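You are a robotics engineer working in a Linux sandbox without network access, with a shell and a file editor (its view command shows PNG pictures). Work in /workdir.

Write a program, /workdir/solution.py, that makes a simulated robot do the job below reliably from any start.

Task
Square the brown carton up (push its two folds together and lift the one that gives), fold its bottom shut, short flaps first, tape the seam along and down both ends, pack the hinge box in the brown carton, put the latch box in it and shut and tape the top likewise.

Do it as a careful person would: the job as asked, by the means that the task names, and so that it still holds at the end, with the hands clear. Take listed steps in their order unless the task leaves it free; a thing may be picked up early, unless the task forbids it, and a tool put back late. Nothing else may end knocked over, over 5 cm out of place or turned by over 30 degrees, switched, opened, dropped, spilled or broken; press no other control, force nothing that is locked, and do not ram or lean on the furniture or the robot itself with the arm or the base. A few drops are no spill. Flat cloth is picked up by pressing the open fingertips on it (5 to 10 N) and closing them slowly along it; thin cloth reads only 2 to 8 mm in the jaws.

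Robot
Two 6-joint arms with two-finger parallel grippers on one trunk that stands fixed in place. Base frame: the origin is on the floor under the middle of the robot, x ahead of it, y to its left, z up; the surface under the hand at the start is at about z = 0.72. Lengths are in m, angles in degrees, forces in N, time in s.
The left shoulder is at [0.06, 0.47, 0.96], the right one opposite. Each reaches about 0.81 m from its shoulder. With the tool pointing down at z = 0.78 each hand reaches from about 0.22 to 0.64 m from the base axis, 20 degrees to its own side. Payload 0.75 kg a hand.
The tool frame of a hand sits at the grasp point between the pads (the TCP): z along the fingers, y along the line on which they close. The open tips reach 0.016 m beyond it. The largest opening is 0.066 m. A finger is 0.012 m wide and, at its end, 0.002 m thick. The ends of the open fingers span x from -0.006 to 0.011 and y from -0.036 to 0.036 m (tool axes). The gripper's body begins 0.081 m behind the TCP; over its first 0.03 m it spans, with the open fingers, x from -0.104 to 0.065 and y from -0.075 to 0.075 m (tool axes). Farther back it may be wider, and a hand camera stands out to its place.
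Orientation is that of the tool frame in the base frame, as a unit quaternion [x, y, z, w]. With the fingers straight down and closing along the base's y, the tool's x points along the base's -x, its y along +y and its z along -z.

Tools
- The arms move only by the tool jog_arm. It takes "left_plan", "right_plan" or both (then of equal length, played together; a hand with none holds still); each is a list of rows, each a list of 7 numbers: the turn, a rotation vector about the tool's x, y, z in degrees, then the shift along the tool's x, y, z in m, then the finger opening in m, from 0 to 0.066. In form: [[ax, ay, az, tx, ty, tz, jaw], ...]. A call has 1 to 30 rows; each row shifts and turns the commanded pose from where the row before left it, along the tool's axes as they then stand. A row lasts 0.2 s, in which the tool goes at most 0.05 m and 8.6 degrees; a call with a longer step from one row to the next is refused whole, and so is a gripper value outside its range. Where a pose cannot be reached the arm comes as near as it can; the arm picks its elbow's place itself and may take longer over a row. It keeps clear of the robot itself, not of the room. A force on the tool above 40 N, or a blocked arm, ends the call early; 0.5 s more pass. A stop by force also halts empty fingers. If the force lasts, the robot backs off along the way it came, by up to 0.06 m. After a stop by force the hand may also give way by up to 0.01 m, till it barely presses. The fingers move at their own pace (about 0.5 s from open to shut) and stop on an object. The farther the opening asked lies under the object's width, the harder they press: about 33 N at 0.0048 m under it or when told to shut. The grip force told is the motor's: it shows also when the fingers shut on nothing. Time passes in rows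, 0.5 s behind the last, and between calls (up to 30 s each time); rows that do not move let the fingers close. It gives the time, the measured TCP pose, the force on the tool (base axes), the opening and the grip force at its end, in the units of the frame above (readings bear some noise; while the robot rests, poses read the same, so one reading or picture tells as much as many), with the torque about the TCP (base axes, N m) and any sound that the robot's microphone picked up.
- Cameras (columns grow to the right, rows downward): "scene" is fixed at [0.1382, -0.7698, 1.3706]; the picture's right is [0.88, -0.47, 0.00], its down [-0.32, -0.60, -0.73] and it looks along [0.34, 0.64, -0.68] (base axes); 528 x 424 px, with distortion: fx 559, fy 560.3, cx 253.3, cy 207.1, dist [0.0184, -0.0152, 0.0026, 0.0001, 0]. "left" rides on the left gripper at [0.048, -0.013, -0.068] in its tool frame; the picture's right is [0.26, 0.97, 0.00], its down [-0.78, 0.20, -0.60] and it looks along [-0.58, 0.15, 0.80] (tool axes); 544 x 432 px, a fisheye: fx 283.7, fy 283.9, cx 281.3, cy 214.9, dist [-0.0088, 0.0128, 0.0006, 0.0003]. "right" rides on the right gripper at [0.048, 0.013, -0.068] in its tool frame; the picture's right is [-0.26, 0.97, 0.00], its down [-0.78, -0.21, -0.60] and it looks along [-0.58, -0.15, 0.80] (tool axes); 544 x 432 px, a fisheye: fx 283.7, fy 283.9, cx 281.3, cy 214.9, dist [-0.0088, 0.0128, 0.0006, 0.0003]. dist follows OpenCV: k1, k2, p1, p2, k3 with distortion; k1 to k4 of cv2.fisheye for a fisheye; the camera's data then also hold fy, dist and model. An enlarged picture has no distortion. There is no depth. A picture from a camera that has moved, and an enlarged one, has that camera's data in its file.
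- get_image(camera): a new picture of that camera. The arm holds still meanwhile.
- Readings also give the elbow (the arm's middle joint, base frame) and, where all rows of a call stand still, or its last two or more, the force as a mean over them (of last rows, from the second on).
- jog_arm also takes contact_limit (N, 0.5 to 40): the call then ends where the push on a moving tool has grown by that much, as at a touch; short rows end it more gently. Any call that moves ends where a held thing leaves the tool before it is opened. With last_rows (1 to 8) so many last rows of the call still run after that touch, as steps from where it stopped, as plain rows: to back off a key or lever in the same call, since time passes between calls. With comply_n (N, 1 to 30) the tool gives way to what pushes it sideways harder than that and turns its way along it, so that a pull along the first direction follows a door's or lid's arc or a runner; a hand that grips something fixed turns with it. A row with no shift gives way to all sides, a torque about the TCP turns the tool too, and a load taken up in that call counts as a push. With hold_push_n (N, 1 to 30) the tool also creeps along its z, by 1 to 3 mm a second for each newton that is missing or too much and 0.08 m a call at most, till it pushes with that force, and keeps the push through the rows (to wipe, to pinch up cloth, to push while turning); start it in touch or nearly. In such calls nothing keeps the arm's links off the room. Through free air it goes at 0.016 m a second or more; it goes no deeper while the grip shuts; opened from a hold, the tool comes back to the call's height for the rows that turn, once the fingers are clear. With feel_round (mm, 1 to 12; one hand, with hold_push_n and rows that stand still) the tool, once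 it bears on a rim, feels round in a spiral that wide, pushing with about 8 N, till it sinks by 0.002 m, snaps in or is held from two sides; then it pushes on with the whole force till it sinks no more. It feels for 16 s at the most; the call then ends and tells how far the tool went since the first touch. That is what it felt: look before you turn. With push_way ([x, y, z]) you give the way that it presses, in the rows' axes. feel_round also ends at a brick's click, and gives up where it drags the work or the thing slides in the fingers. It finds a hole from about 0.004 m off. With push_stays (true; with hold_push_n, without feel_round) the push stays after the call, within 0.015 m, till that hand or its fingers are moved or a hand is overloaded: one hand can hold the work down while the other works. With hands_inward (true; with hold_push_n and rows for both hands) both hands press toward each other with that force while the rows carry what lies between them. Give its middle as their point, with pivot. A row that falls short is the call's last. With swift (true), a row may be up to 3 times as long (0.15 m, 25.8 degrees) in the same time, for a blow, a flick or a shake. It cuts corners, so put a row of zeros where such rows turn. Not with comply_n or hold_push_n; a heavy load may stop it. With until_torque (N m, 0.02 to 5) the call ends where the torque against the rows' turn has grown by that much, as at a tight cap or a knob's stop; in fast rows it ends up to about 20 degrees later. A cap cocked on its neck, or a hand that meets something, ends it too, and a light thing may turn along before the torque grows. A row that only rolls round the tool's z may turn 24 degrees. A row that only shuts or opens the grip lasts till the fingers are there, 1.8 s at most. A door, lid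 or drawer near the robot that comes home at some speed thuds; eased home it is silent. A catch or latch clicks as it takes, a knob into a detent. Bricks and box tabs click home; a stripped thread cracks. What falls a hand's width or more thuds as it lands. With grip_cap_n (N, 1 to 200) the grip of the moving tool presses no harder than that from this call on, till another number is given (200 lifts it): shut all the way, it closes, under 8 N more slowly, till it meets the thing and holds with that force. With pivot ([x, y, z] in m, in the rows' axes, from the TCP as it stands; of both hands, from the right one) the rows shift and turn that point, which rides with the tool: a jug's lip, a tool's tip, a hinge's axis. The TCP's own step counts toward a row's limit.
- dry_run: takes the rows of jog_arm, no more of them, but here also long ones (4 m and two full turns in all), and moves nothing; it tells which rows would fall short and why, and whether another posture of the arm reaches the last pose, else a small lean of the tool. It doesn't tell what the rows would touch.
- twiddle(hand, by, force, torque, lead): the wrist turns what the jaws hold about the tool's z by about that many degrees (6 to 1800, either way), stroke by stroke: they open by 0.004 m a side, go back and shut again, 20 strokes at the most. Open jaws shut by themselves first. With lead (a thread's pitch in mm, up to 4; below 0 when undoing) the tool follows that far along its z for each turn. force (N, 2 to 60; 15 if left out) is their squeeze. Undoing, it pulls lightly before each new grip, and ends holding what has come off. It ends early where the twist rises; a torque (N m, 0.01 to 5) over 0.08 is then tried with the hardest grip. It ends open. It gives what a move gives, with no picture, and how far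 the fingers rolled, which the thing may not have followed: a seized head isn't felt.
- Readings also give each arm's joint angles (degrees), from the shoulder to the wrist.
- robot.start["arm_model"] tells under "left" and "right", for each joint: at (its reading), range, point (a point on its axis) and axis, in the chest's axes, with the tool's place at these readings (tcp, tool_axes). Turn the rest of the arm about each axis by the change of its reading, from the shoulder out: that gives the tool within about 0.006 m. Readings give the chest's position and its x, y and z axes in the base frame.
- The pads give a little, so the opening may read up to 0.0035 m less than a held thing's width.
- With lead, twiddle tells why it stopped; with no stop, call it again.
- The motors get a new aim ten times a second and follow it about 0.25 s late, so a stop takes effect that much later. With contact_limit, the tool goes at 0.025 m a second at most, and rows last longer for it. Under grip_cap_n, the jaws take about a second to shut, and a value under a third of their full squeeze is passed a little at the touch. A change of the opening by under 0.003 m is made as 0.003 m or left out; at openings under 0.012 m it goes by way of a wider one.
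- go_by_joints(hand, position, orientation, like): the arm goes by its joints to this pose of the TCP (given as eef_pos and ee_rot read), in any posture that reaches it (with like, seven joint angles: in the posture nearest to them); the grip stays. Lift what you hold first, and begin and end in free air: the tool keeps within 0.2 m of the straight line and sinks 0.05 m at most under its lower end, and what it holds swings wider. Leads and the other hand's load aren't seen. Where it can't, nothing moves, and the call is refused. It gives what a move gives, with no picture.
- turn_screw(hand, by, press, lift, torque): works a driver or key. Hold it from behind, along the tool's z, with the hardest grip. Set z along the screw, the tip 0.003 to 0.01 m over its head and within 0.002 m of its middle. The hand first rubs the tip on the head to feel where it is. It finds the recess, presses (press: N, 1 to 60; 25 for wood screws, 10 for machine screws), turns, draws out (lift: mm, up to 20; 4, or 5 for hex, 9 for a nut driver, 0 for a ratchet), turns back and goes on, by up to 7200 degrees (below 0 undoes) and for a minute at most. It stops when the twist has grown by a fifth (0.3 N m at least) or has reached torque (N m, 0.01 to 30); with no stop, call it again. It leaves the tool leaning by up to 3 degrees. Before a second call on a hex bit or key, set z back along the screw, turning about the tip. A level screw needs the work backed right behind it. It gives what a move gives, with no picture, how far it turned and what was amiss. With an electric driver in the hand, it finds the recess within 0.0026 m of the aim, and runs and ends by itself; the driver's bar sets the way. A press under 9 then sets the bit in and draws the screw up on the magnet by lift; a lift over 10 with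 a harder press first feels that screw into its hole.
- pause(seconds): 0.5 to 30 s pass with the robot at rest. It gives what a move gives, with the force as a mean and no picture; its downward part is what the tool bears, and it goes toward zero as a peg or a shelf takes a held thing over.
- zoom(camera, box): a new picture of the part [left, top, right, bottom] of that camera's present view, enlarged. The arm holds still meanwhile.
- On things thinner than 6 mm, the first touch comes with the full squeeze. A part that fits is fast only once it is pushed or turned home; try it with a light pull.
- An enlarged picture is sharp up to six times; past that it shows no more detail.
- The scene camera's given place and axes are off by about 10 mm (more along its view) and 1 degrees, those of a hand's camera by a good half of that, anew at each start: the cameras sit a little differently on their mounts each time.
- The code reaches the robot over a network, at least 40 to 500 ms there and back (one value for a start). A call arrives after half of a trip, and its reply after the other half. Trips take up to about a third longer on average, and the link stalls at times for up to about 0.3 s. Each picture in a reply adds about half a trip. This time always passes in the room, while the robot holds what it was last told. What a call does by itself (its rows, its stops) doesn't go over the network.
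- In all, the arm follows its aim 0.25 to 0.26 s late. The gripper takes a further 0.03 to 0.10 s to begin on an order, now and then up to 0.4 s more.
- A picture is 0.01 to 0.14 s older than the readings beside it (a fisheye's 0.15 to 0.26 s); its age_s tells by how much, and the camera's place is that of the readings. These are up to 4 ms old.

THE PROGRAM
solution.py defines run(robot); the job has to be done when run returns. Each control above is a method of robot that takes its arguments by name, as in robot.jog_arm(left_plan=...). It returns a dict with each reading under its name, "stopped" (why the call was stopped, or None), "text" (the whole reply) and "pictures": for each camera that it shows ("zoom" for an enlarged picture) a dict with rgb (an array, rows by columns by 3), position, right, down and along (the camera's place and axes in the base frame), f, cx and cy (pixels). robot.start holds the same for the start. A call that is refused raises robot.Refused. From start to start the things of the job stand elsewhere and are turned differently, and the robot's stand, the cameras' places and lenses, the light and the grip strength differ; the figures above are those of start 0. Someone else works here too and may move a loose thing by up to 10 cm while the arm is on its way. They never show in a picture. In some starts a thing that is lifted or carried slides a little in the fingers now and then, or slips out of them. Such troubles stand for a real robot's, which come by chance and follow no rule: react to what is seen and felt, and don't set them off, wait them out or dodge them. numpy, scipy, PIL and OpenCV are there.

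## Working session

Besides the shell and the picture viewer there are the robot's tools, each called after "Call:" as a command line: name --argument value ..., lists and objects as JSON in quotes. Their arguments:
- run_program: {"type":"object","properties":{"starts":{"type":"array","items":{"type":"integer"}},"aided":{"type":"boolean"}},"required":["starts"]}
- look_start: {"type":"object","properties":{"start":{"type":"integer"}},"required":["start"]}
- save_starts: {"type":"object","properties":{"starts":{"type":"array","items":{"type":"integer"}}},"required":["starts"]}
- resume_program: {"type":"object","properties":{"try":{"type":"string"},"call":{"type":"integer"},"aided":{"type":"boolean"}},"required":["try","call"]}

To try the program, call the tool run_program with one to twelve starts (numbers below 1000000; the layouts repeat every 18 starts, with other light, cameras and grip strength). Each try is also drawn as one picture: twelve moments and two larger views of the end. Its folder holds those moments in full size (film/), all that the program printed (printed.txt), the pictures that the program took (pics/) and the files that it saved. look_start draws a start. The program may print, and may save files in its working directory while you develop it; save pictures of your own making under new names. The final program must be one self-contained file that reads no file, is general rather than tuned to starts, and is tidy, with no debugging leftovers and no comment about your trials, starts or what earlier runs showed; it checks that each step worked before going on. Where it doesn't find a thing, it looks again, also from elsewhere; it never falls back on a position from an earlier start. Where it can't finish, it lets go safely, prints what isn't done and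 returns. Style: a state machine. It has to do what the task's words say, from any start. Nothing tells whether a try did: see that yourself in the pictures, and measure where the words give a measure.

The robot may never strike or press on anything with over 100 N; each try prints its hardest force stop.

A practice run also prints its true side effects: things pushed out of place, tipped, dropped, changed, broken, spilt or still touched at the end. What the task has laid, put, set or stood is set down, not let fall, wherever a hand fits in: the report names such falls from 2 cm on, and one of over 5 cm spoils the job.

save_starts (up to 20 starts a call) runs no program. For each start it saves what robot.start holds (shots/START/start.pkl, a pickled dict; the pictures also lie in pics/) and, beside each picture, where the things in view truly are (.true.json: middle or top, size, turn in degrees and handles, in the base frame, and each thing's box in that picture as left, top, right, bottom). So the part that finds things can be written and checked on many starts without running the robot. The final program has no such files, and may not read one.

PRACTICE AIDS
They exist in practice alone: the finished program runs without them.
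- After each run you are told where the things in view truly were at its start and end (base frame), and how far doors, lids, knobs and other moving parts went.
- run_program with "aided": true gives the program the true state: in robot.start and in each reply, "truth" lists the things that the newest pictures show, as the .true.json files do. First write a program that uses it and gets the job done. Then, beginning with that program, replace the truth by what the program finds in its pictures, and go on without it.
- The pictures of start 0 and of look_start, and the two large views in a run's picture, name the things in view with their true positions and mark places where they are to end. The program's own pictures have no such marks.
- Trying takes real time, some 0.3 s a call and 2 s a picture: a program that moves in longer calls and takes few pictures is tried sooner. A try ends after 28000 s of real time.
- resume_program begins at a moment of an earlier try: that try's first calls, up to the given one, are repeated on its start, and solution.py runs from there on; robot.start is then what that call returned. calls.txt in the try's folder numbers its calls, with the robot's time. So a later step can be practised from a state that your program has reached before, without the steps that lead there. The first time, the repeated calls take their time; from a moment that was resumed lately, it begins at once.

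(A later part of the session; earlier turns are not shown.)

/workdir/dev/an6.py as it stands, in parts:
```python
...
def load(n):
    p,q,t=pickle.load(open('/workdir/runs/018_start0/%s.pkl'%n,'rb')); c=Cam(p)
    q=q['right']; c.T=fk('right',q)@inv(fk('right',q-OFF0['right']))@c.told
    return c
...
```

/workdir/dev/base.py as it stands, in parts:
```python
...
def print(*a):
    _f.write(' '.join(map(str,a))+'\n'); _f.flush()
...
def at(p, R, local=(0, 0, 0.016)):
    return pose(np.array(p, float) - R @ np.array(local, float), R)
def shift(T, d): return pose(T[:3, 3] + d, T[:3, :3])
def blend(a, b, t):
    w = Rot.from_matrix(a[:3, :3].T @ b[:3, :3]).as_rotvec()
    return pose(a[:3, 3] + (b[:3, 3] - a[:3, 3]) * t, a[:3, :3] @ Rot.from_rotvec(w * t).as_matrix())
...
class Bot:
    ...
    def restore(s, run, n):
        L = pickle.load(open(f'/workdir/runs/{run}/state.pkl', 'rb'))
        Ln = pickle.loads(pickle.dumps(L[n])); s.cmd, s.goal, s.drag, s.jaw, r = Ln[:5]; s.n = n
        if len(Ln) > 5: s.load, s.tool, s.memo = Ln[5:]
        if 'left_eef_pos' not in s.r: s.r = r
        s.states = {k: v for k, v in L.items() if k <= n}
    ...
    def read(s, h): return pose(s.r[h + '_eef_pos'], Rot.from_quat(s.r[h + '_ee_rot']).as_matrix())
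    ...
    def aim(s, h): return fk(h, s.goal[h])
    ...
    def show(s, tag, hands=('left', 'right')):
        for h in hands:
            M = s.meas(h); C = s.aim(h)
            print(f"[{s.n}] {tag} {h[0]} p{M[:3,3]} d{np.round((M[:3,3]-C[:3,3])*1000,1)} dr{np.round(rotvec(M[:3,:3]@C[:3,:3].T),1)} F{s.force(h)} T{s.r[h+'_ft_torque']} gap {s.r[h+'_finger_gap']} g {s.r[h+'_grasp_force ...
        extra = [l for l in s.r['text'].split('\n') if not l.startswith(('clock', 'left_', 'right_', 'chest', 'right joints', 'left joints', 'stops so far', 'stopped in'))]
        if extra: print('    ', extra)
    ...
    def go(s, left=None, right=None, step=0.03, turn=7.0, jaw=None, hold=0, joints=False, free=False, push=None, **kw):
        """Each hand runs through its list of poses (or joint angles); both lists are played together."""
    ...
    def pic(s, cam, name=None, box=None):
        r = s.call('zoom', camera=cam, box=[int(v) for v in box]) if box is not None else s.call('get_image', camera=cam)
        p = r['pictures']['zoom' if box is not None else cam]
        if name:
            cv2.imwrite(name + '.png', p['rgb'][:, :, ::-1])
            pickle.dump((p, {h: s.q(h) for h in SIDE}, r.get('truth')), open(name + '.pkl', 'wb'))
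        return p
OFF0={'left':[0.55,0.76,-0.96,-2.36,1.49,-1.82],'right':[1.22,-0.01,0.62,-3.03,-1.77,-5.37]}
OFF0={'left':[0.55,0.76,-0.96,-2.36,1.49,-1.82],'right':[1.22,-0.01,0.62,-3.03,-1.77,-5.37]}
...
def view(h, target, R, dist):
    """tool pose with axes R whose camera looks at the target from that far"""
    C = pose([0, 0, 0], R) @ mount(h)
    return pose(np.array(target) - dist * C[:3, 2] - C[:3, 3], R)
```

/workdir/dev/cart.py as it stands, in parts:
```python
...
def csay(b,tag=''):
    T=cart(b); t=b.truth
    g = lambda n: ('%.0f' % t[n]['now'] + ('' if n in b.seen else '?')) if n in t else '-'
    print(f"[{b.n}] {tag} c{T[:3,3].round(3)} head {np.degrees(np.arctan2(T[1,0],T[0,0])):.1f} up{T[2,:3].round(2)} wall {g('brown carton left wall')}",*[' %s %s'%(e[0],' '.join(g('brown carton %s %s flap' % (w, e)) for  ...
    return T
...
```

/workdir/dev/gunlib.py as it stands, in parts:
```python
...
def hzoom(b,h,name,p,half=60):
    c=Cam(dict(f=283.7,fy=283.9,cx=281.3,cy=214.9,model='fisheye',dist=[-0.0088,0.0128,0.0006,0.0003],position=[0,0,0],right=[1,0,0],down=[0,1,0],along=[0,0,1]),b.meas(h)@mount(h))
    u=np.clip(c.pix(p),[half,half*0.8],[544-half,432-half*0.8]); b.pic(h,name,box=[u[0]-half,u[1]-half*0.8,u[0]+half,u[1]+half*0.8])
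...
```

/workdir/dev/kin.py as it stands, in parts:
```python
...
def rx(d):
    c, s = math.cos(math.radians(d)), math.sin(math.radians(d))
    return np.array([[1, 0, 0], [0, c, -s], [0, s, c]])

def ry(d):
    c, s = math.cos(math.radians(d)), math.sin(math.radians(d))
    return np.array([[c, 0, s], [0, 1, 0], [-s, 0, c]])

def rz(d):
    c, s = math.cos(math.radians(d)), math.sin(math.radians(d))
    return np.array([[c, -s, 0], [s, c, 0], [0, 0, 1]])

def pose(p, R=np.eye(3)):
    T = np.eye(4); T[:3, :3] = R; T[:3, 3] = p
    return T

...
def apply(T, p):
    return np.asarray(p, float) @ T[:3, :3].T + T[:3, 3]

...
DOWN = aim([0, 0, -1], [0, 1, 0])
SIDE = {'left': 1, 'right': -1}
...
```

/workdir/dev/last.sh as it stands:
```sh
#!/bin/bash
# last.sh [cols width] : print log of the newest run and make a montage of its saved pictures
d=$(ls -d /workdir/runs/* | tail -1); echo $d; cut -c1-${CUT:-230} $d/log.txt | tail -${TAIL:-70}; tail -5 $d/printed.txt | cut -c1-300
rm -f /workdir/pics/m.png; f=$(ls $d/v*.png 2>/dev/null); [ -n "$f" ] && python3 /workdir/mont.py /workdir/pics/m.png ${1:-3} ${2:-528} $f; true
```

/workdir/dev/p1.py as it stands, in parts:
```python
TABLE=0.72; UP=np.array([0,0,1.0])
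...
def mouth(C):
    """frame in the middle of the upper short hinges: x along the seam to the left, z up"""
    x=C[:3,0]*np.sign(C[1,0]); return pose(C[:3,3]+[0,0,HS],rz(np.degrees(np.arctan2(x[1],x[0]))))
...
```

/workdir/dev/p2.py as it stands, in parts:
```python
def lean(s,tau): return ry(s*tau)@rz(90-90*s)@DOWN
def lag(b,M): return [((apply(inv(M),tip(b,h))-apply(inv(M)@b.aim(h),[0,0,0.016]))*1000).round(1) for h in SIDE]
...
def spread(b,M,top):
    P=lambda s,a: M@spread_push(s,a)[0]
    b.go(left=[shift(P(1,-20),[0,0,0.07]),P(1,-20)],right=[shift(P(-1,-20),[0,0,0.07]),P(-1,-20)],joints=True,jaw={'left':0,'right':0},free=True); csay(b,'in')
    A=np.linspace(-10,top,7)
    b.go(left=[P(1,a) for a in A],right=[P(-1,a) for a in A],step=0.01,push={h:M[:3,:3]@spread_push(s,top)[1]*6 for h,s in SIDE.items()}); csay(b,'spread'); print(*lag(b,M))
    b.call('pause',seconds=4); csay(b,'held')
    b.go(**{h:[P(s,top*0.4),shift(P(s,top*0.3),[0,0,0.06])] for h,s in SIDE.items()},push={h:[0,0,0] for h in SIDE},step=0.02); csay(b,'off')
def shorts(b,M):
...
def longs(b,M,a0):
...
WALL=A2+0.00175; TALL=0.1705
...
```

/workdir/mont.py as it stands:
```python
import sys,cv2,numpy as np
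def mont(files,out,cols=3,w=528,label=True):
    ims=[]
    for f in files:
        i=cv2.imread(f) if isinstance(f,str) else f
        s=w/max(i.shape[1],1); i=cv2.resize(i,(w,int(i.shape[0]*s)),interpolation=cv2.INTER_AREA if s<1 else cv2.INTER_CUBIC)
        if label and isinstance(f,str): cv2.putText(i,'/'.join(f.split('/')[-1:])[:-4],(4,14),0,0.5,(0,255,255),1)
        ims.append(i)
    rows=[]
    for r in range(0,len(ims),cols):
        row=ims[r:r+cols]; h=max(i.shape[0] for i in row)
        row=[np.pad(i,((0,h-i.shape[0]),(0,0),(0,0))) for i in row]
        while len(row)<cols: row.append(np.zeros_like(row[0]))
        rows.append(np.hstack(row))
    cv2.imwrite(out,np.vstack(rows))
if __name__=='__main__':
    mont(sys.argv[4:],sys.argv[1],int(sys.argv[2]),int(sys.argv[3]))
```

View /workdir/pics/m.png

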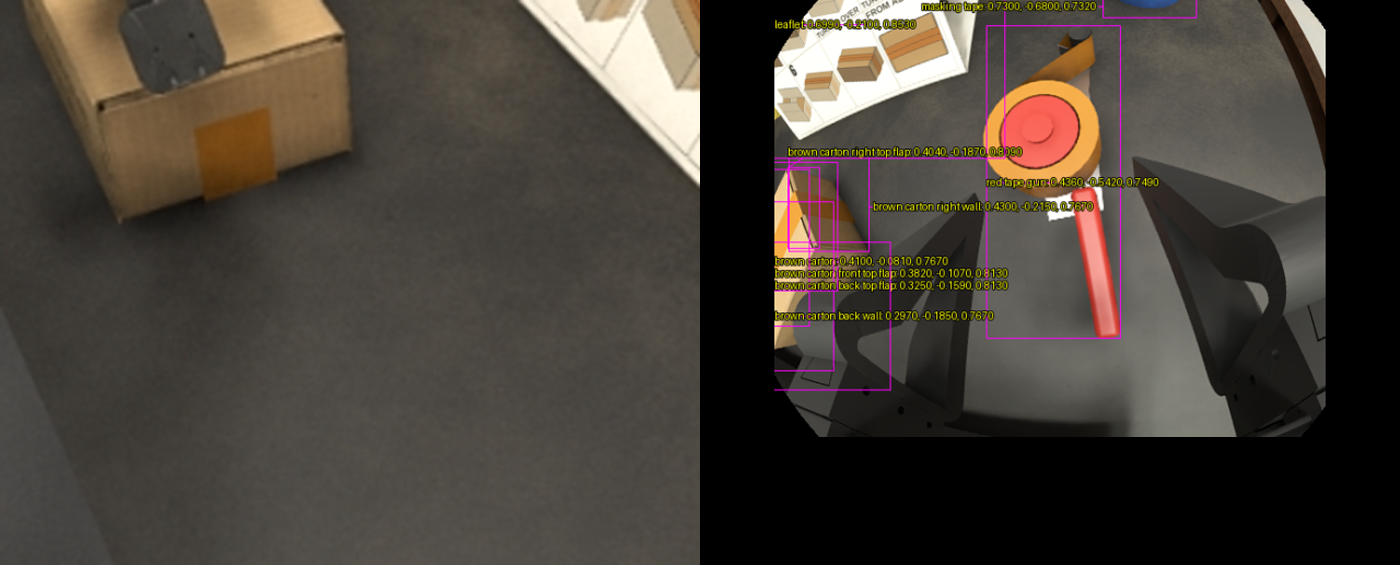

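```bash
cd /workdir; python3 - <<'EOF'
import cv2,glob
from mont import mont
i=cv2.imread('runs/055_start0/v284.png'); f=sorted(glob.glob('runs/055_start0/film/*'))
mont([cv2.resize(i[60:300,40:320],None,fx=3,fy=3,interpolation=cv2.INTER_CUBIC),cv2.resize(cv2.imread(f[9])[60:300,40:320],None,fx=3,fy=3,interpolation=cv2.INTER_CUBIC)],'pics/m.png',2,640)
EOF
```

```text
(no output)
```

View /workdir/pics/m.png

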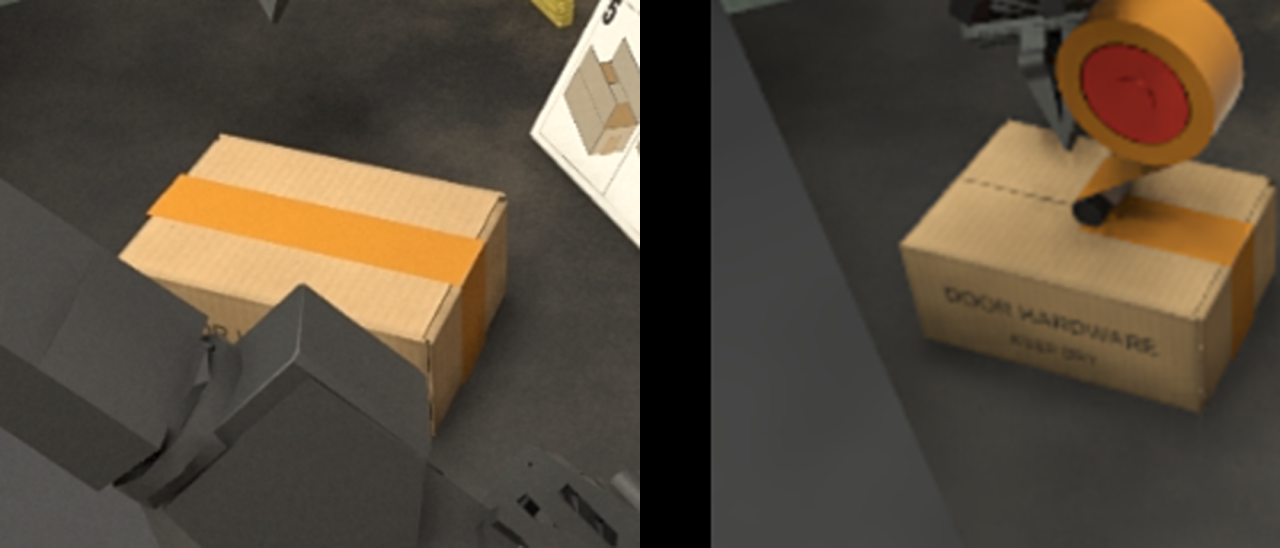

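```bash
cd /workdir/dev; cat > x1.py <<'EOF'
def run(robot):
    b=Bot(robot,OFF0); b.restore('055_start0',285); b.pic('scene'); M=mouth(csay(b,'start'))
    p=apply(M,[WALL,0,-0.02])
    for i,(R,d) in enumerate(((rz(-90)@ry(-10)@DOWN,0.2),(rx(-25)@rz(-60)@DOWN,0.17),(rx(-20)@rz(-20)@DOWN,0.17))):
        b.go(left=view('left',p,R,d),joints=True,jaw={'left':0.066}); b.pic('left','v%da'%i); hzoom(b,'left','v%db'%i,p,70)
EOF
./mk.sh cam.py cart.py p1.py p2.py gunlib.py p3.py x1.py
```

```text
(no output)
```

Call:
resume_program --try "055_start0" --call 285 --aided true

```text
start 0: the program ran to its end; ended at 662 s after 10 calls; force stops 0; side effects: none; picture: runs/056_start0/film.png
truly, at the start (base frame, m): brown carton middle [0.32, -0.135, 0.722], turned -90.0 degrees; hinge box middle [0.394, 0.201, 0.734], turned -170.0 degrees; brown carton inside top [0.28, -0.135, 0.798], turned -90.0 degrees; latch box middle [0.444, 0.1, 0.737], turned 175.0 degrees; brown carton left wall middle [0.32, -0.1, 0.728], turned to 2.0 degrees (shut 90.0, open 0.0); brown carton left top flap middle [0.4, -0.1, 0.728], turned to 0.0 degrees (shut 90.0, open 0.0); brown carton left bottom flap middle [0.24, -0.1, 0.728], turned to 0.0 degrees (shut 90.0, open 0.0); brown carton front top flap middle [0.404, -0.135, 0.722], turned to 0.0 degrees (shut 90.0, open 0.0); brown carton front bottom flap middle [0.236, -0.135, 0.722], turned to 0.0 degrees (shut 90.0, open 0.0); brown carton back wall middle [0.32, -0.285, 0.731], turned to 178.0 degrees (shut 90.0, open 0.0); brown carton back top flap middle [0.404, -0.285, 0.731], turned to 0.0 degrees (shut 90.0, open 0.0); brown carton back bottom flap middle [0.236, -0.285, 0.731], turned to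 0.0 degrees (shut 90.0, open 0.0); brown carton right wall middle [0.32, -0.32, 0.724], turned to 2.0 degrees (shut 90.0, open 0.0); brown carton right top flap middle [0.4, -0.32, 0.724], turned to -0.0 degrees (shut 90.0, open 0.0); brown carton right bottom flap middle [0.24, -0.32, 0.724], turned to -0.0 degrees (shut 90.0, open 0.0); leaflet middle [0.699, -0.21, 0.853], turned -90.0 degrees
truly, at the end (base frame, m): brown carton middle [0.41, -0.081, 0.767], turned -47.0 degrees; brown carton left wall middle [0.278, -0.051, 0.767], turned to 90.1 degrees (shut 90.0, open 0.0); brown carton left top flap middle [0.304, -0.079, 0.809], turned to 90.0 degrees (shut 90.0, open 0.0); brown carton left bottom flap middle [0.304, -0.079, 0.725], turned to 89.7 degrees (shut 90.0, open 0.0); brown carton back top flap middle [0.325, -0.159, 0.813], turned to 90.2 degrees (shut 90.0, open 0.0); brown carton front top flap middle [0.382, -0.107, 0.813], turned to 90.3 degrees (shut 90.0, open 0.0); red tape gun middle [0.436, -0.542, 0.749], turned 7.0 degrees; brown carton back wall middle [0.297, -0.185, 0.767], turned to 89.9 degrees (shut 90.0, open 0.0); brown carton right top flap middle [0.404, -0.187, 0.809], turned to 90.1 degrees (shut 90.0, open 0.0); brown carton right wall middle [0.43, -0.215, 0.767], turned to 90.1 degrees (shut 90.0, open 0.0); masking tape middle [0.73, -0.68, 0.732], turned -74.0 degrees
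truly, parts that move: brown carton left wall turns from 90 (shut) to 0 (open) degrees: 2 at the start, 2 to 90.1 on the way, 90.1 at the end; brown carton left top flap turns from 90 (shut) to 0 (open) degrees: 0 at the start, 0 to 144.4 on the way, 90 at the end; brown carton left bottom flap turns from 90 (shut) to 0 (open) degrees: 0 at the start, 0 to 89.8 on the way, 89.7 at the end; brown carton front top flap turns from 90 (shut) to 0 (open) degrees: 0 at the start, -57.7 to 91.7 on the way, 90.3 at the end; brown carton front bottom flap turns from 90 (shut) to 0 (open) degrees: 0 at the start, 0 to 90.1 on the way, 90 at the end; brown carton back wall turns from 90 (shut) to 0 (open) degrees: 178 at the start, 89.9 to 178 on the way, 89.9 at the end; brown carton back top flap turns from 90 (shut) to 0 (open) degrees: 0 at the start, -64.7 to 91.7 on the way, 90.2 at the end; brown carton back bottom flap turns from 90 (shut) to 0 (open) degrees: 0 at the start, 0 to 90.1 on the way, 90 at the end
```

```bash
cd /workdir/dev; TAIL=100 ./last.sh 3 480| cut -c1-170
```

```text
/workdir/runs/056_start0
[286] start c[ 0.354 -0.133  0.767] head 132.8 up[-0.  0.  1.] wall 90  b 90 90 90 90  t 90 90 90 90 FL [ 6. -5. -3.] FR [ 1.  1. -8.] 
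```

View /workdir/pics/m.png

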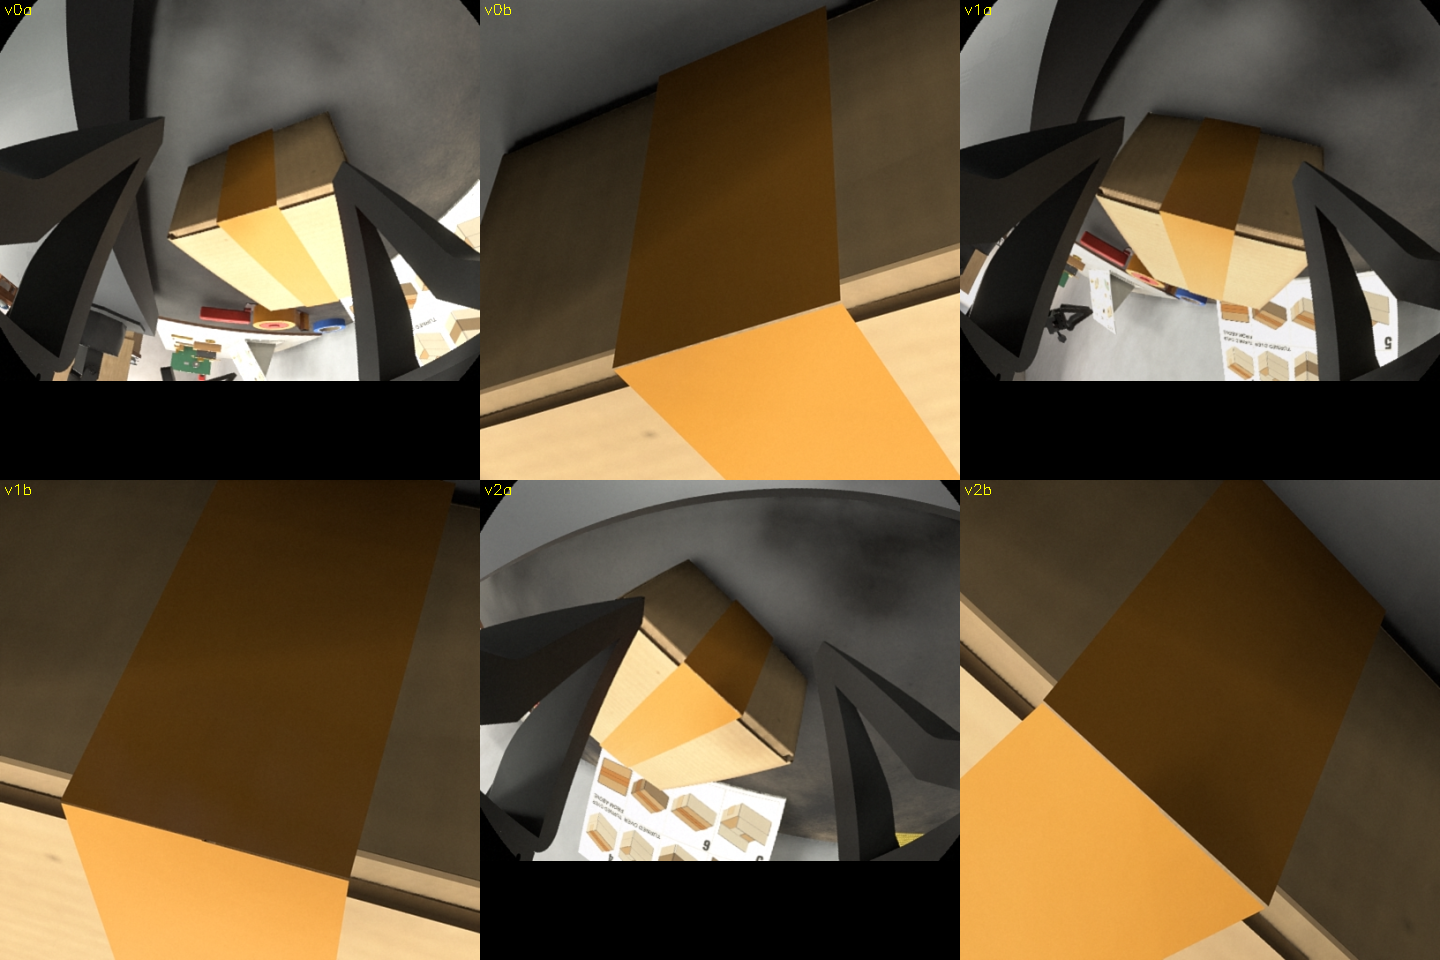

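```bash
cd /workdir/dev; cat >> p3.py <<'EOF'
def turn_poses(K,th,axis,ends,gap=0.0,lift=0.0):
    P=(np.array([[0,y,z] for y in (-0.078,0.078) for z in ends])-[0,*axis])@rx(th).T
    z=lift-P[:,2].min(); tau=14*np.cos(np.radians(th))
    R=K@at([-WALL-gap-0.007*abs(np.sin(np.radians(tau))),0,z],rx(th)@ry(tau)@aim([1,0,0],[0,-1,0]),[0.0025,0,0.016])
    L=K@at([WALL+gap+0.005,0,z],lean(1,46),[0.0025,0,0.016])
    return L,R
def turn_over(b,K0,K1,a0,a1,axis,ends,F=12):
    x=K0[:3,0]; b.tool={h:(0,0,0.016) for h in SIDE}
    L,R=turn_poses(K0,a0,axis,ends,0.025)
    b.go(left=[shift(L,[0,0,0.14]),L],right=[shift(R,[0,0,0.16]),R],joints=True,jaw={'left':0,'right':0.066},free=True); b.show('pre')
    L,R=turn_poses(K0,a0,axis,ends,0.002); b.go(left=L,right=R,step=0.008,free=True)
    L,R=turn_poses(K0,a0,axis,ends); b.go(left=[L]*3,right=[R]*3,push={'left':-F*x,'right':F*x}); csay(b,'squeezed'); print(*lag(b,K0))
    U=np.linspace(0,1,int(abs(a1-a0)/10)+1)
    W=[(0,0.012)]+[(u,0.016) for u in U[1:-1]]+[(1,0.012),(1,0.0)]
    for i in range(0,len(W),3):
        P=[turn_poses(blend(K0,K1,u),a0+(a1-a0)*u,axis,ends,0,l) for u,l in W[i:i+3]]
        b.go(left=[p[0] for p in P],right=[p[1] for p in P],step=0.012,turn=5); T=csay(b,W[i:i+3][-1]); print(*lag(b,K0))
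    A,B=turn_poses(K1,a1,axis,ends),turn_poses(K1,a1,axis,ends,0.03)
    b.go(left=[A[0]]*2+[B[0]],right=[A[1]]*2+[B[1]],push={'left':[0,0,0],'right':[0,0,0]},step=0.01); csay(b,'free')
    b.go(left=shift(B[0],[0,0,0.16]),right=shift(B[1],[0,0,0.16]))
EOF
cat > x1.py <<'EOF'
def run(robot):
    b=Bot(robot,OFF0); b.restore('033_start0',40); b.pic('scene'); C=csay(b,'start')
    b.go(right=shift(b.aim('right'),[0,-0.1,0.1]),left=shift(b.aim('left'),[0,0,0.1]))
    K0=pose([*C[:2,3],TABLE],mouth(C)[:3,:3]); K1=pose([0.35+0.017,0.02,TABLE],rz(90))
    turn_over(b,K0,K1,-90,0,(-0.017,0),(-0.1215,0.1215)); b.pic('scene','v1'); M=mouth(csay(b,'end'))
    spread(b,M,50);  b.pic('scene'); M=mouth(csay(b,'end')); shorts(b,M);  b.pic('scene'); M=mouth(csay(b,'end')); longs(b,M,-26)
EOF
./mk.sh cam.py cart.py p1.py p2.py gunlib.py p3.py x1.py
```

```text
(no output)
```

Call:
resume_program --try "033_start0" --call 40 --aided true

```text
start 0: the program crashed; ended at 110 s after 13 calls; force stops 0; side effects: none; picture: runs/057_start0/film.png
truly, at the start (base frame, m): brown carton middle [0.32, -0.135, 0.722], turned -90.0 degrees; hinge box middle [0.394, 0.201, 0.734], turned -170.0 degrees; brown carton inside top [0.28, -0.135, 0.798], turned -90.0 degrees; latch box middle [0.444, 0.1, 0.737], turned 175.0 degrees; brown carton left wall middle [0.32, -0.1, 0.728], turned to 2.0 degrees (shut 90.0, open 0.0); brown carton left top flap middle [0.4, -0.1, 0.728], turned to 0.0 degrees (shut 90.0, open 0.0); brown carton left bottom flap middle [0.24, -0.1, 0.728], turned to 0.0 degrees (shut 90.0, open 0.0); brown carton front top flap middle [0.404, -0.135, 0.722], turned to 0.0 degrees (shut 90.0, open 0.0); brown carton front bottom flap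 middle [0.236, -0.135, 0.722], turned to 0.0 degrees (shut 90.0, open 0.0); brown carton back wall middle [0.32, -0.285, 0.731], turned to 178.0 degrees (shut 90.0, open 0.0); brown carton back top flap middle [0.404, -0.285, 0.731], turned to 0.0 degrees (shut 90.0, open 0.0); brown carton back bottom flap middle [0.236, -0.285, 0.731], turned to 0.0 degrees (shut 90.0, open 0.0); brown carton right wall middle [0.32, -0.32, 0.724], turned to 2.0 degrees (shut 90.0, open 0.0); brown carton right top flap middle [0.4, -0.32, 0.724], turned to -0.0 degrees (shut 90.0, open 0.0); brown carton right bottom flap middle [0.24, -0.32, 0.724], turned to -0.0 degrees (shut 90.0, open 0.0); leaflet middle [0.699, -0.21, 0.853], turned -90.0 degrees
truly, at the end (base frame, m): brown carton middle [0.403, 0.016, 0.722], turned -99.0 degrees; hinge box middle [0.33, 0.357, 0.734], turned -180.0 degrees; brown carton inside top [0.364, 0.023, 0.798], turned -99.0 degrees; latch box middle [0.468, 0.355, 0.737], turned -180.0 degrees; brown carton back bottom flap middle [0.314, -0.01, 0.869], turned to 1.4 degrees (shut 90.0, open 0.0); brown carton back top flap middle [0.48, -0.036, 0.87], turned to 0.0 degrees (shut 90.0, open 0.0); brown carton back wall middle [0.397, -0.023, 0.87], turned to 105.6 degrees (shut 90.0, open 0.0); brown carton right bottom flap middle [0.304, -0.101, 0.795], turned to 0.1 degrees (shut 90.0, open 0.0); brown carton left top flap middle [0.497, 0.095, 0.796], turned to 0.0 degrees (shut 90.0, open 0.0); brown carton right wall middle [0.382, -0.114, 0.795], turned to 74.4 degrees (shut 90.0, open 0.0); brown carton left wall middle [0.418, 0.107, 0.796], turned to 74.4 degrees (shut 90.0, open 0.0); brown carton left bottom flap middle [0.339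, 0.12, 0.796], turned to 0.1 degrees (shut 90.0, open 0.0); brown carton right top flap middle [0.461, -0.126, 0.795], turned to -0.0 degrees (shut 90.0, open 0.0); brown carton front top flap middle [0.486, 0.003, 0.723], turned to 1.3 degrees (shut 90.0, open 0.0); brown carton front bottom flap middle [0.32, 0.03, 0.722], turned to 0.1 degrees (shut 90.0, open 0.0); leaflet middle [0.699, -0.21, 0.853], turned -90.0 degrees
truly, parts that move: brown carton left wall turns from 90 (shut) to 0 (open) degrees: 2 at the start, 2 to 135 on the way, 74.4 at the end; brown carton left top flap turns from 90 (shut) to 0 (open) degrees: 0 at the start, 0 to 0 on the way, 0 at the end; brown carton left bottom flap turns from 90 (shut) to 0 (open) degrees: 0 at the start, 0 to 0.1 on the way, 0.1 at the end; brown carton front top flap turns from 90 (shut) to 0 (open) degrees: 0 at the start, 0 to 1.4 on the way, 1.3 at the end; brown carton front bottom flap turns from 90 (shut) to 0 (open) degrees: 0 at the start, 0 to 0.1 on the way, 0.1 at the end; brown carton back wall turns from 90 (shut) to 0 (open) degrees: 178 at the start, 45 to 178 on the way, 105.6 at the end; brown carton back top flap turns from 90 (shut) to 0 (open) degrees: 0 at the start, 0 to 0 on the way, 0 at the end; brown carton back bottom flap turns from 90 (shut) to 0 (open) degrees: 0 at the start, 0 to 2.8 on the way, 1.4 at the end
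Traceback (most recent call last):
  File "solution.py", line 593, in run
    spread(b,M,50);  b.pic('scene'); M=mouth(csay(b,'end')); shorts(b,M);  b.pic('scene'); M=mouth(csay(b,'end')); longs(b,M,-26)
    ~~~~~~^^^^^^^^
  File "solution.py", line 419, in spread
    b.go(left=[P(1,a) for a in A],right=[P(-1,a) for a in A],step=0.01,push={h:M[:3,:3]@spread_push(s,top)[1]*6 for h,s in SIDE.items()}); csay(b,'spread'); print(*lag(b,M))
    ~~~~^^^^^^^^^^^^^^^^^^^^^^^^^^^^^^^^^^^^^^^^^^^^^^^^^^^^^^^^^^^^^^^^^^^^^^^^^^^^^^^^^^^^^^^^^^^^^^^^^^^^^^^^^^^^^^^^^^^^^^^^^^^^^^^^^
  File "solution.py", line 176, in go
    P = [fk(h, way[h](t)) for t in np.linspace(0, 1, 7)]
         ~~^^^^^^^^^^^^^^
  File "solution.py", line 60, in fk
    return chain(hand, q)[1]
           ~~~~~^^^^^^^^^
  File "solution.py", line 51, in chain
    T = pose([0.06, 0.47 * s, 0.96], rz(-s * q[0])); F = [T]
                                             ~^^^
TypeError: 'NoneType' object is not subscriptable
```

```bash
cd /workdir/dev; TAIL=100 ./last.sh 3 480| cut -c1-150
```

```text
/workdir/runs/057_start0
[41] start c[ 0.41  -0.029  0.799] head 88.7 up[ 0.  1. -0.] wall 90  b 0 -0 0 0  t 0 -0 0 0 FL [ 4. -1. -5.] FR [10.  6. -5.] 
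[43] pre l p[0.4117 0.1257 0.8243] d[-1.3 -1.6 -0. ] dr[ 0.1 -0.1 -0.3] F[ 2.  -0.9  3.9] T[-0.1, 0.16, -0.26] gap 0.0 g 26.0 q[ 29.  31. 107.  71.  4
[43] pre r p[ 0.4057 -0.1835  0.815 ] d[-3.  -0.1  0. ] dr[ 0.  -0.1  0.6] F[-5.7 -0.6  6.5] T[-0.33, 0.05, 0.0] gap 0.066 g 0.0 q[ 14.  51. 113. 104.
[45] squeezed c[ 0.413 -0.03   0.799] head 88.4 up[-0.  1.  0.] wall 90  b 0 -0 0 0  t 0 -0 0 0 FL [-9. 17.  3.] FR [ -8. -13.   6.] 
[ 0.3 -3.2  0.2] [-1.3 -3.5  0.3]
[46] (np.float64(0.2222222222222222), 0.016) c[ 0.411 -0.018  0.825] head 88.2 up[-0.16  0.99 -0.  ] wall 76  b 0 -0 0 0  t 0 -0 1 0 FL [11. -4. -6.] 
[-4.3  0.1  3. ] [2.8 1.4 1.4]
[47] (np.float64(0.5555555555555556), 0.016) c[0.404 0.006 0.798] head 82.7 up[0.04 1.   0.  ] wall 83  b 0 -0 0 0  t 0 -0 1 0 FL [10. -7. -5.] FR [  
[-8.4  3.3  4.1] [4.5 4.4 2.1]
[48] (np.float64(0.8888888888888888), 0.016) c[0.401 0.013 0.799] head 80.7 up[0.02 1.   0.  ] wall 87  b 0 -0 0 0  t 0 -0 1 0 FL [ 4. -2.  3.] FR [-6
[-7.7  2.   6.7] [4.5 3.3 3.9]
[49] (1, 0.0) c[0.402 0.014 0.798] head 80.9 up[ 0.01  1.   -0.  ] wall 88  b 0 0 0 3  t 0 -0 1 0 FL [-11.  16.  32.] FR [-16. -17.  31.] 
[-10.2  -4.9  32.9] [ 6.7 -7.2 37.1]
[50] free c[ 0.402 -0.001  0.798] head 80.9 up[ 0.07  1.   -0.02] wall 77  b 0 0 0 1  t 0 -0 1 0 FL [ 5. -3. -1.] FR [-0. -1. 20.] 
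[52] end c[ 0.4   -0.003  0.796] head 80.9 up[ 0.09  1.   -0.  ] wall 74  b 0 0 0 1  t 0 -0 1 0 FL [-0. -2. -7.] FR [ 1. -1. -7.] 
[53] in c[ 0.4   -0.003  0.796] head 80.9 up[ 0.09  1.   -0.  ] wall 74  b 0 0 0 1  t 0 -0 1 0 FL [ 3. -2.  5.] FR [1. 1. 5.] 
           ~~~~~^^^^^^^^^
  File "solution.py", line 51, in chain
    T = pose([0.06, 0.47 * s, 0.96], rz(-s * q[0])); F = [T]
                                             ~^^^
TypeError: 'NoneType' object is not subscriptable
```

```bash
cd /workdir/dev; sed -i 's/    L=K@at(\[WALL+gap+0.005,0,z\],lean(1,46),\[0.0025,0,0.016\])\n    return L,R\ndef turn_over//' p3.py; python3 - <<'EOF'
s=open('p3.py').read(); i=s.index('def turn_poses')
s=s[:i]+s[i:].replace("L=K@at([WALL+gap+0.005,0,z],lean(1,46),[0.0025,0,0.016])","L=K@at([WALL+gap+0.002,0,z],lean(1,42)@rz(90),[0.0025,0,0.016])")
open('p3.py','w').write(s)
EOF
./mk.sh cam.py cart.py p1.py p2.py gunlib.py p3.py x1.py
```

```text
(no output)
```

Call:
resume_program --try "033_start0" --call 40 --aided true

```text
start 0: the program crashed; ended at 138 s after 24 calls; force stops 0; side effects: none; picture: runs/058_start0/film.png
truly, at the start (base frame, m): brown carton middle [0.32, -0.135, 0.722], turned -90.0 degrees; hinge box middle [0.394, 0.201, 0.734], turned -170.0 degrees; brown carton inside top [0.28, -0.135, 0.798], turned -90.0 degrees; latch box middle [0.444, 0.1, 0.737], turned 175.0 degrees; brown carton left wall middle [0.32, -0.1, 0.728], turned to 2.0 degrees (shut 90.0, open 0.0); brown carton left top flap middle [0.4, -0.1, 0.728], turned to 0.0 degrees (shut 90.0, open 0.0); brown carton left bottom flap middle [0.24, -0.1, 0.728], turned to 0.0 degrees (shut 90.0, open 0.0); brown carton front top flap middle [0.404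, -0.135, 0.722], turned to 0.0 degrees (shut 90.0, open 0.0); brown carton front bottom flap middle [0.236, -0.135, 0.722], turned to 0.0 degrees (shut 90.0, open 0.0); brown carton back wall middle [0.32, -0.285, 0.731], turned to 178.0 degrees (shut 90.0, open 0.0); brown carton back top flap middle [0.404, -0.285, 0.731], turned to 0.0 degrees (shut 90.0, open 0.0); brown carton back bottom flap middle [0.236, -0.285, 0.731], turned to 0.0 degrees (shut 90.0, open 0.0); brown carton right wall middle [0.32, -0.32, 0.724], turned to 2.0 degrees (shut 90.0, open 0.0); brown carton right top flap middle [0.4, -0.32, 0.724], turned to -0.0 degrees (shut 90.0, open 0.0); brown carton right bottom flap middle [0.24, -0.32, 0.724], turned to -0.0 degrees (shut 90.0, open 0.0); leaflet middle [0.699, -0.21, 0.853], turned -90.0 degrees
truly, at the end (base frame, m): brown carton middle [0.272, 0.04, 0.841], turned -102.0 degrees; hinge box middle [0.33, 0.357, 0.734], turned -180.0 degrees; brown carton inside top [0.347, 0.025, 0.881], turned -102.0 degrees; latch box middle [0.468, 0.355, 0.737], turned -180.0 degrees; brown carton left bottom flap middle [0.363, 0.097, 0.886], turned to 85.6 degrees (shut 90.0, open 0.0); brown carton right bottom flap middle [0.332, -0.047, 0.886], turned to 85.8 degrees (shut 90.0, open 0.0); brown carton front bottom flap middle [0.26, 0.043, 0.923], turned to -18.4 degrees (shut 90.0, open 0.0); brown carton left wall middle [0.37, 0.135, 0.841], turned to 90.3 degrees (shut 90.0, open 0.0); brown carton right wall middle [0.325, -0.084, 0.841], turned to 90.3 degrees (shut 90.0, open 0.0); brown carton back bottom flap middle [0.44, 0.006, 0.921], turned to -27.7 degrees (shut 90.0, open 0.0); brown carton back wall middle [0.423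, 0.01, 0.841], turned to 89.7 degrees (shut 90.0, open 0.0); brown carton left top flap middle [0.37, 0.135, 0.762], turned to 0.0 degrees (shut 90.0, open 0.0); brown carton right top flap middle [0.324, -0.084, 0.762], turned to -0.0 degrees (shut 90.0, open 0.0); brown carton front top flap middle [0.273, 0.04, 0.758], turned to 1.6 degrees (shut 90.0, open 0.0); brown carton back top flap middle [0.422, 0.01, 0.758], turned to 1.0 degrees (shut 90.0, open 0.0); leaflet middle [0.699, -0.21, 0.853], turned -90.0 degrees
truly, parts that move: brown carton left wall turns from 90 (shut) to 0 (open) degrees: 2 at the start, 2 to 102.3 on the way, 90.3 at the end; brown carton left top flap turns from 90 (shut) to 0 (open) degrees: 0 at the start, 0 to 0 on the way, 0 at the end; brown carton left bottom flap turns from 90 (shut) to 0 (open) degrees: 0 at the start, 0 to 144 on the way, 85.6 at the end; brown carton front top flap turns from 90 (shut) to 0 (open) degrees: 0 at the start, -3.1 to 2.6 on the way, 1.6 at the end; brown carton front bottom flap turns from 90 (shut) to 0 (open) degrees: 0 at the start, -37 to 0.1 on the way, -18.4 at the end; brown carton back wall turns from 90 (shut) to 0 (open) degrees: 178 at the start, 77.7 to 178 on the way, 89.7 at the end; brown carton back top flap turns from 90 (shut) to 0 (open) degrees: 0 at the start, -1.8 to 4.4 on the way, 1 at the end; brown carton back bottom flap turns from 90 (shut) to 0 (open) degrees: 0 at the start, -52.2 to 0 on the way, -27.7 at the end
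Traceback (most recent call last):
  File "solution.py", line 593, in run
    spread(b,M,50);  b.pic('scene'); M=mouth(csay(b,'end')); shorts(b,M);  b.pic('scene'); M=mouth(csay(b,'end')); longs(b,M,-26)
                                                                                                                   ~~~~~^^^^^^^^^
  File "solution.py", line 438, in longs
    b.go(**{h:[shift(P(s,a0,0.012),[0,0,0.07]),P(s,a0,0.012)] for h,s in SIDE.items()},joints=True,jaw={'left':0,'right':0},free=True); b.show('pre')
    ~~~~^^^^^^^^^^^^^^^^^^^^^^^^^^^^^^^^^^^^^^^^^^^^^^^^^^^^^^^^^^^^^^^^^^^^^^^^^^^^^^^^^^^^^^^^^^^^^^^^^^^^^^^^^^^^^^^^^^^^^^^^^^^^^^
  File "solution.py", line 172, in go
    if b.ndim == 1: way[h] = lambda t, h=h, a=a, b=b: a + (b - a) * t
       ^^^^^^
AttributeError: 'NoneType' object has no attribute 'ndim'
```

```bash
cd /workdir/dev; TAIL=100 ./last.sh 3 480| cut -c1-150
```

```text
/workdir/runs/058_start0
[41] start c[ 0.41  -0.029  0.799] head 88.7 up[0. 1. 0.] wall 90  b 0 -0 0 0  t 0 -0 - 0 FL [ 4. -1. -5.] FR [10.  6. -5.] 
[43] pre l p[0.4151 0.1198 0.8282] d[-0.3 -2.   1.3] dr[ 0.2  0.1 -0.2] F[ 1.8 -1.1  3.9] T[-0.06, 0.18, -0.25] gap 0.0 g 26.0 q[ 31.  31. 104.  63.  
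[43] pre r p[ 0.4057 -0.1835  0.8159] d[-3.  -0.1  0.9] dr[0.1 0.  0.6] F[-6.1 -0.6  6.4] T[-0.31, 0.05, 0.01] gap 0.066 g 0.0 q[ 14.  51. 113. 104.  
[45] squeezed c[ 0.411 -0.029  0.799] head 88.6 up[-0.  1.  0.] wall 90  b 0 -0 0 0  t 0 -0 - 0 FL [-6. 16.  3.] FR [ -8. -12.   6.] 
[-0.1 -1.4 -0.2] [-0.7 -2.  -0.6]
[46] (np.float64(0.2222222222222222), 0.016) c[ 0.394 -0.018  0.852] head 89.2 up[-0.01  0.94 -0.34] wall 90  b 0 -0 0 0  t 0 -0 - 0 FL [11.  0. -7.] 
[ 0.1  0.2 -1.3] [-0.8 -1.3  0.4]
[47] (np.float64(0.5555555555555556), 0.016) c[ 0.373 -0.002  0.879] head 89.7 up[-0.01  0.65 -0.76] wall 89  b 0 -0 0 0  t 0 -0 - 0 FL [11.  1. -6.] 
[ 0.1  0.8 -0.6] [-1.1 -1.3  0.7]
[48] (np.float64(0.8888888888888888), 0.016) c[0.355 0.014 0.87 ] head 90.3 up[-0.    0.19 -0.98] wall 88  b 0 -0 0 0  t 0 -0 - 0 FL [ 7.  4. -0.] FR 
[0.  0.2 1.6] [-1.  -1.9  1.6]
[49] (1, 0.0) c[0.35  0.019 0.842] head 90.7 up[-0.  0. -1.] wall 88  b 0 -0 0 0  t 0 -0 - 0 FL [1. 7. 6.] FR [ -6. -11.   6.] 
[-0.8 -0.3  2.7] [-1.2 -2.3  2. ]
[50] free c[0.349 0.02  0.841] head 90.5 up[-0.  0. -1.] wall 88  b 0 -0 0 0  t 0 -0 - -0 FL [ 9. -5. -7.] FR [ 7.  4. -9.] 
[52] end c[0.349 0.02  0.841] head 90.5 up[-0. -0. -1.] wall 88  b 0 -0 0 0  t 0 -0 0 -0 FL [ 1. -2. -7.] FR [ 0. -0. -6.] 
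[53] in c[0.348 0.02  0.842] head 90.3 up[ 0.    0.01 -1.  ] wall 88  b 0 -0 -0 0  t 0 -0 0 -0 FL [ 2. -1.  4.] FR [2. 1. 6.] 
[54] spread c[0.344 0.019 0.841] head 80.8 up[ 0.  0. -1.] wall 102  b 0 -0 -36 -51  t 0 -0 3 -2 FL [-18.   7.   3.] FR [12.  8.  5.] 
[-4.7  8.1 -6.5] [-3.6 -9.8  0. ]
[55] held c[0.344 0.019 0.841] head 80.9 up[-0.  0. -1.] wall 102  b 0 -0 -37 -52  t 0 -0 3 -2 FL [-14.   5.   3.] FR [10.  6.  2.] 
[56] off c[0.344 0.025 0.841] head 80.4 up[-0.  0. -1.] wall 98  b 0 -0 -18 -28  t 0 -0 1 -1 FL [ 6. -4. -4.] FR [ 0.  2. -6.] 
[57] end c[0.344 0.025 0.841] head 80.4 up[-0.  0. -1.] wall 98  b 0 -0 -18 -28  t 0 -0 1 -1 FL [ 6. -4. -4.] FR [ 0.  2. -6.] 
[58] pre l p[0.3685 0.1766 0.9515] d[-1.2  1.3  1.5] dr[-0.4 -0.  -0.2] F[1.5 0.3 5. ] T[0.08, 0.2, -0.24] gap 0.0 g 26.0 q[ 27.   9. 110.  47.  58.  
[58] pre r p[ 0.3167 -0.1248  0.9503] d[-2.6 -0.4  0.3] dr[-0.1 -0.1 -0. ] F[1.6 0.  5.2] T[-0.07, 0.16, 0.16] gap 0.0 g 25.9 q[ 43.   1. 120.  45.  3
[59] short 90 c[0.352 0.028 0.841] head 79.6 up[-0.  0. -1.] wall 94  b 83 81 -19 -28  t 0 -0 -3 4 FL [-8. 21. 18.] FR [ -7. -22.  17.] 
[ 9.9 -7.7  2.6] [ -3.9 -10.9   4.3]
[60] short 145 c[0.348 0.025 0.841] head 78.3 up[-0.  0. -1.] wall 90  b 144 144 -18 -28  t 0 -0 1 1 FL [-8. -0. 13.] FR [-2.  4. 14.] 
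[ 1.2 -0.1 -4.7] [ 0.1 -1.8 -4.7]
[61] held c[0.348 0.025 0.841] head 78.3 up[ 0. -0. -1.] wall 90  b 144 144 -18 -28  t 0 -0 1 1 FL [-7. -2. 13.] FR [ 0.  5. 14.] 
[ 1.  -0.2 -5.1] [-0.1 -1.9 -4.8]
[62] back c[0.347 0.025 0.841] head 78.4 up[-0.  0. -1.] wall 90  b 86 86 -18 -28  t 0 -0 2 1 FL [10. -9. -2.] FR [ 6.  8. -4.] 
[63] off c[0.347 0.025 0.841] head 78.4 up[-0.  0. -1.] wall 90  b 86 86 -18 -28  t 0 -0 2 1 FL [ 1. -1. -6.] FR [-0.  1. -6.] 
[64] end c[0.347 0.025 0.841] head 78.4 up[-0.  0. -1.] wall 90  b 86 86 -18 -28  t 0 -0 2 1 FL [ 1. -1. -6.] FR [-0.  1. -6.] 
    ~~~~^^^^^^^^^^^^^^^^^^^^^^^^^^^^^^^^^^^^^^^^^^^^^^^^^^^^^^^^^^^^^^^^^^^^^^^^^^^^^^^^^^^^^^^^^^^^^^^^^^^^^^^^^^^^^^^^^^^^^^^^^^^^^^
  File "solution.py", line 172, in go
    if b.ndim == 1: way[h] = lambda t, h=h, a=a, b=b: a + (b - a) * t
       ^^^^^^
AttributeError: 'NoneType' object has no attribute 'ndim'
```

```bash
cd /workdir; python3 mont.py pics/m.png 6 300 shots/{0..17}/pics/000_right.png; python3 - <<'EOF'
import json,glob
for s in (0,1,2,3,7,12):
    j=json.load(open(f'/workdir/shots/{s}/pics/000_right.json')); print({k:j[k] for k in j if k not in('position','right','down','along')})
EOF
```

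```text
{'f': 283.7, 'cx': 281.3, 'cy': 214.9, 'fy': 283.9, 'dist': [-0.0088, 0.0128, 0.0006, 0.0003], 'model': 'fisheye', 'age_s': 0.194}
{'f': 283.7, 'cx': 281.3, 'cy': 214.9, 'fy': 283.9, 'dist': [-0.0088, 0.0128, 0.0006, 0.0003], 'model': 'fisheye', 'age_s': 0.23}
{'f': 283.7, 'cx': 281.3, 'cy': 214.9, 'fy': 283.9, 'dist': [-0.0088, 0.0128, 0.0006, 0.0003], 'model': 'fisheye', 'age_s': 0.201}
{'f': 283.7, 'cx': 281.3, 'cy': 214.9, 'fy': 283.9, 'dist': [-0.0088, 0.0128, 0.0006, 0.0003], 'model': 'fisheye', 'age_s': 0.158}
{'f': 283.7, 'cx': 281.3, 'cy': 214.9, 'fy': 283.9, 'dist': [-0.0088, 0.0128, 0.0006, 0.0003], 'model': 'fisheye', 'age_s': 0.207}
{'f': 283.7, 'cx': 281.3, 'cy': 214.9, 'fy': 283.9, 'dist': [-0.0088, 0.0128, 0.0006, 0.0003], 'model': 'fisheye', 'age_s': 0.215}
```

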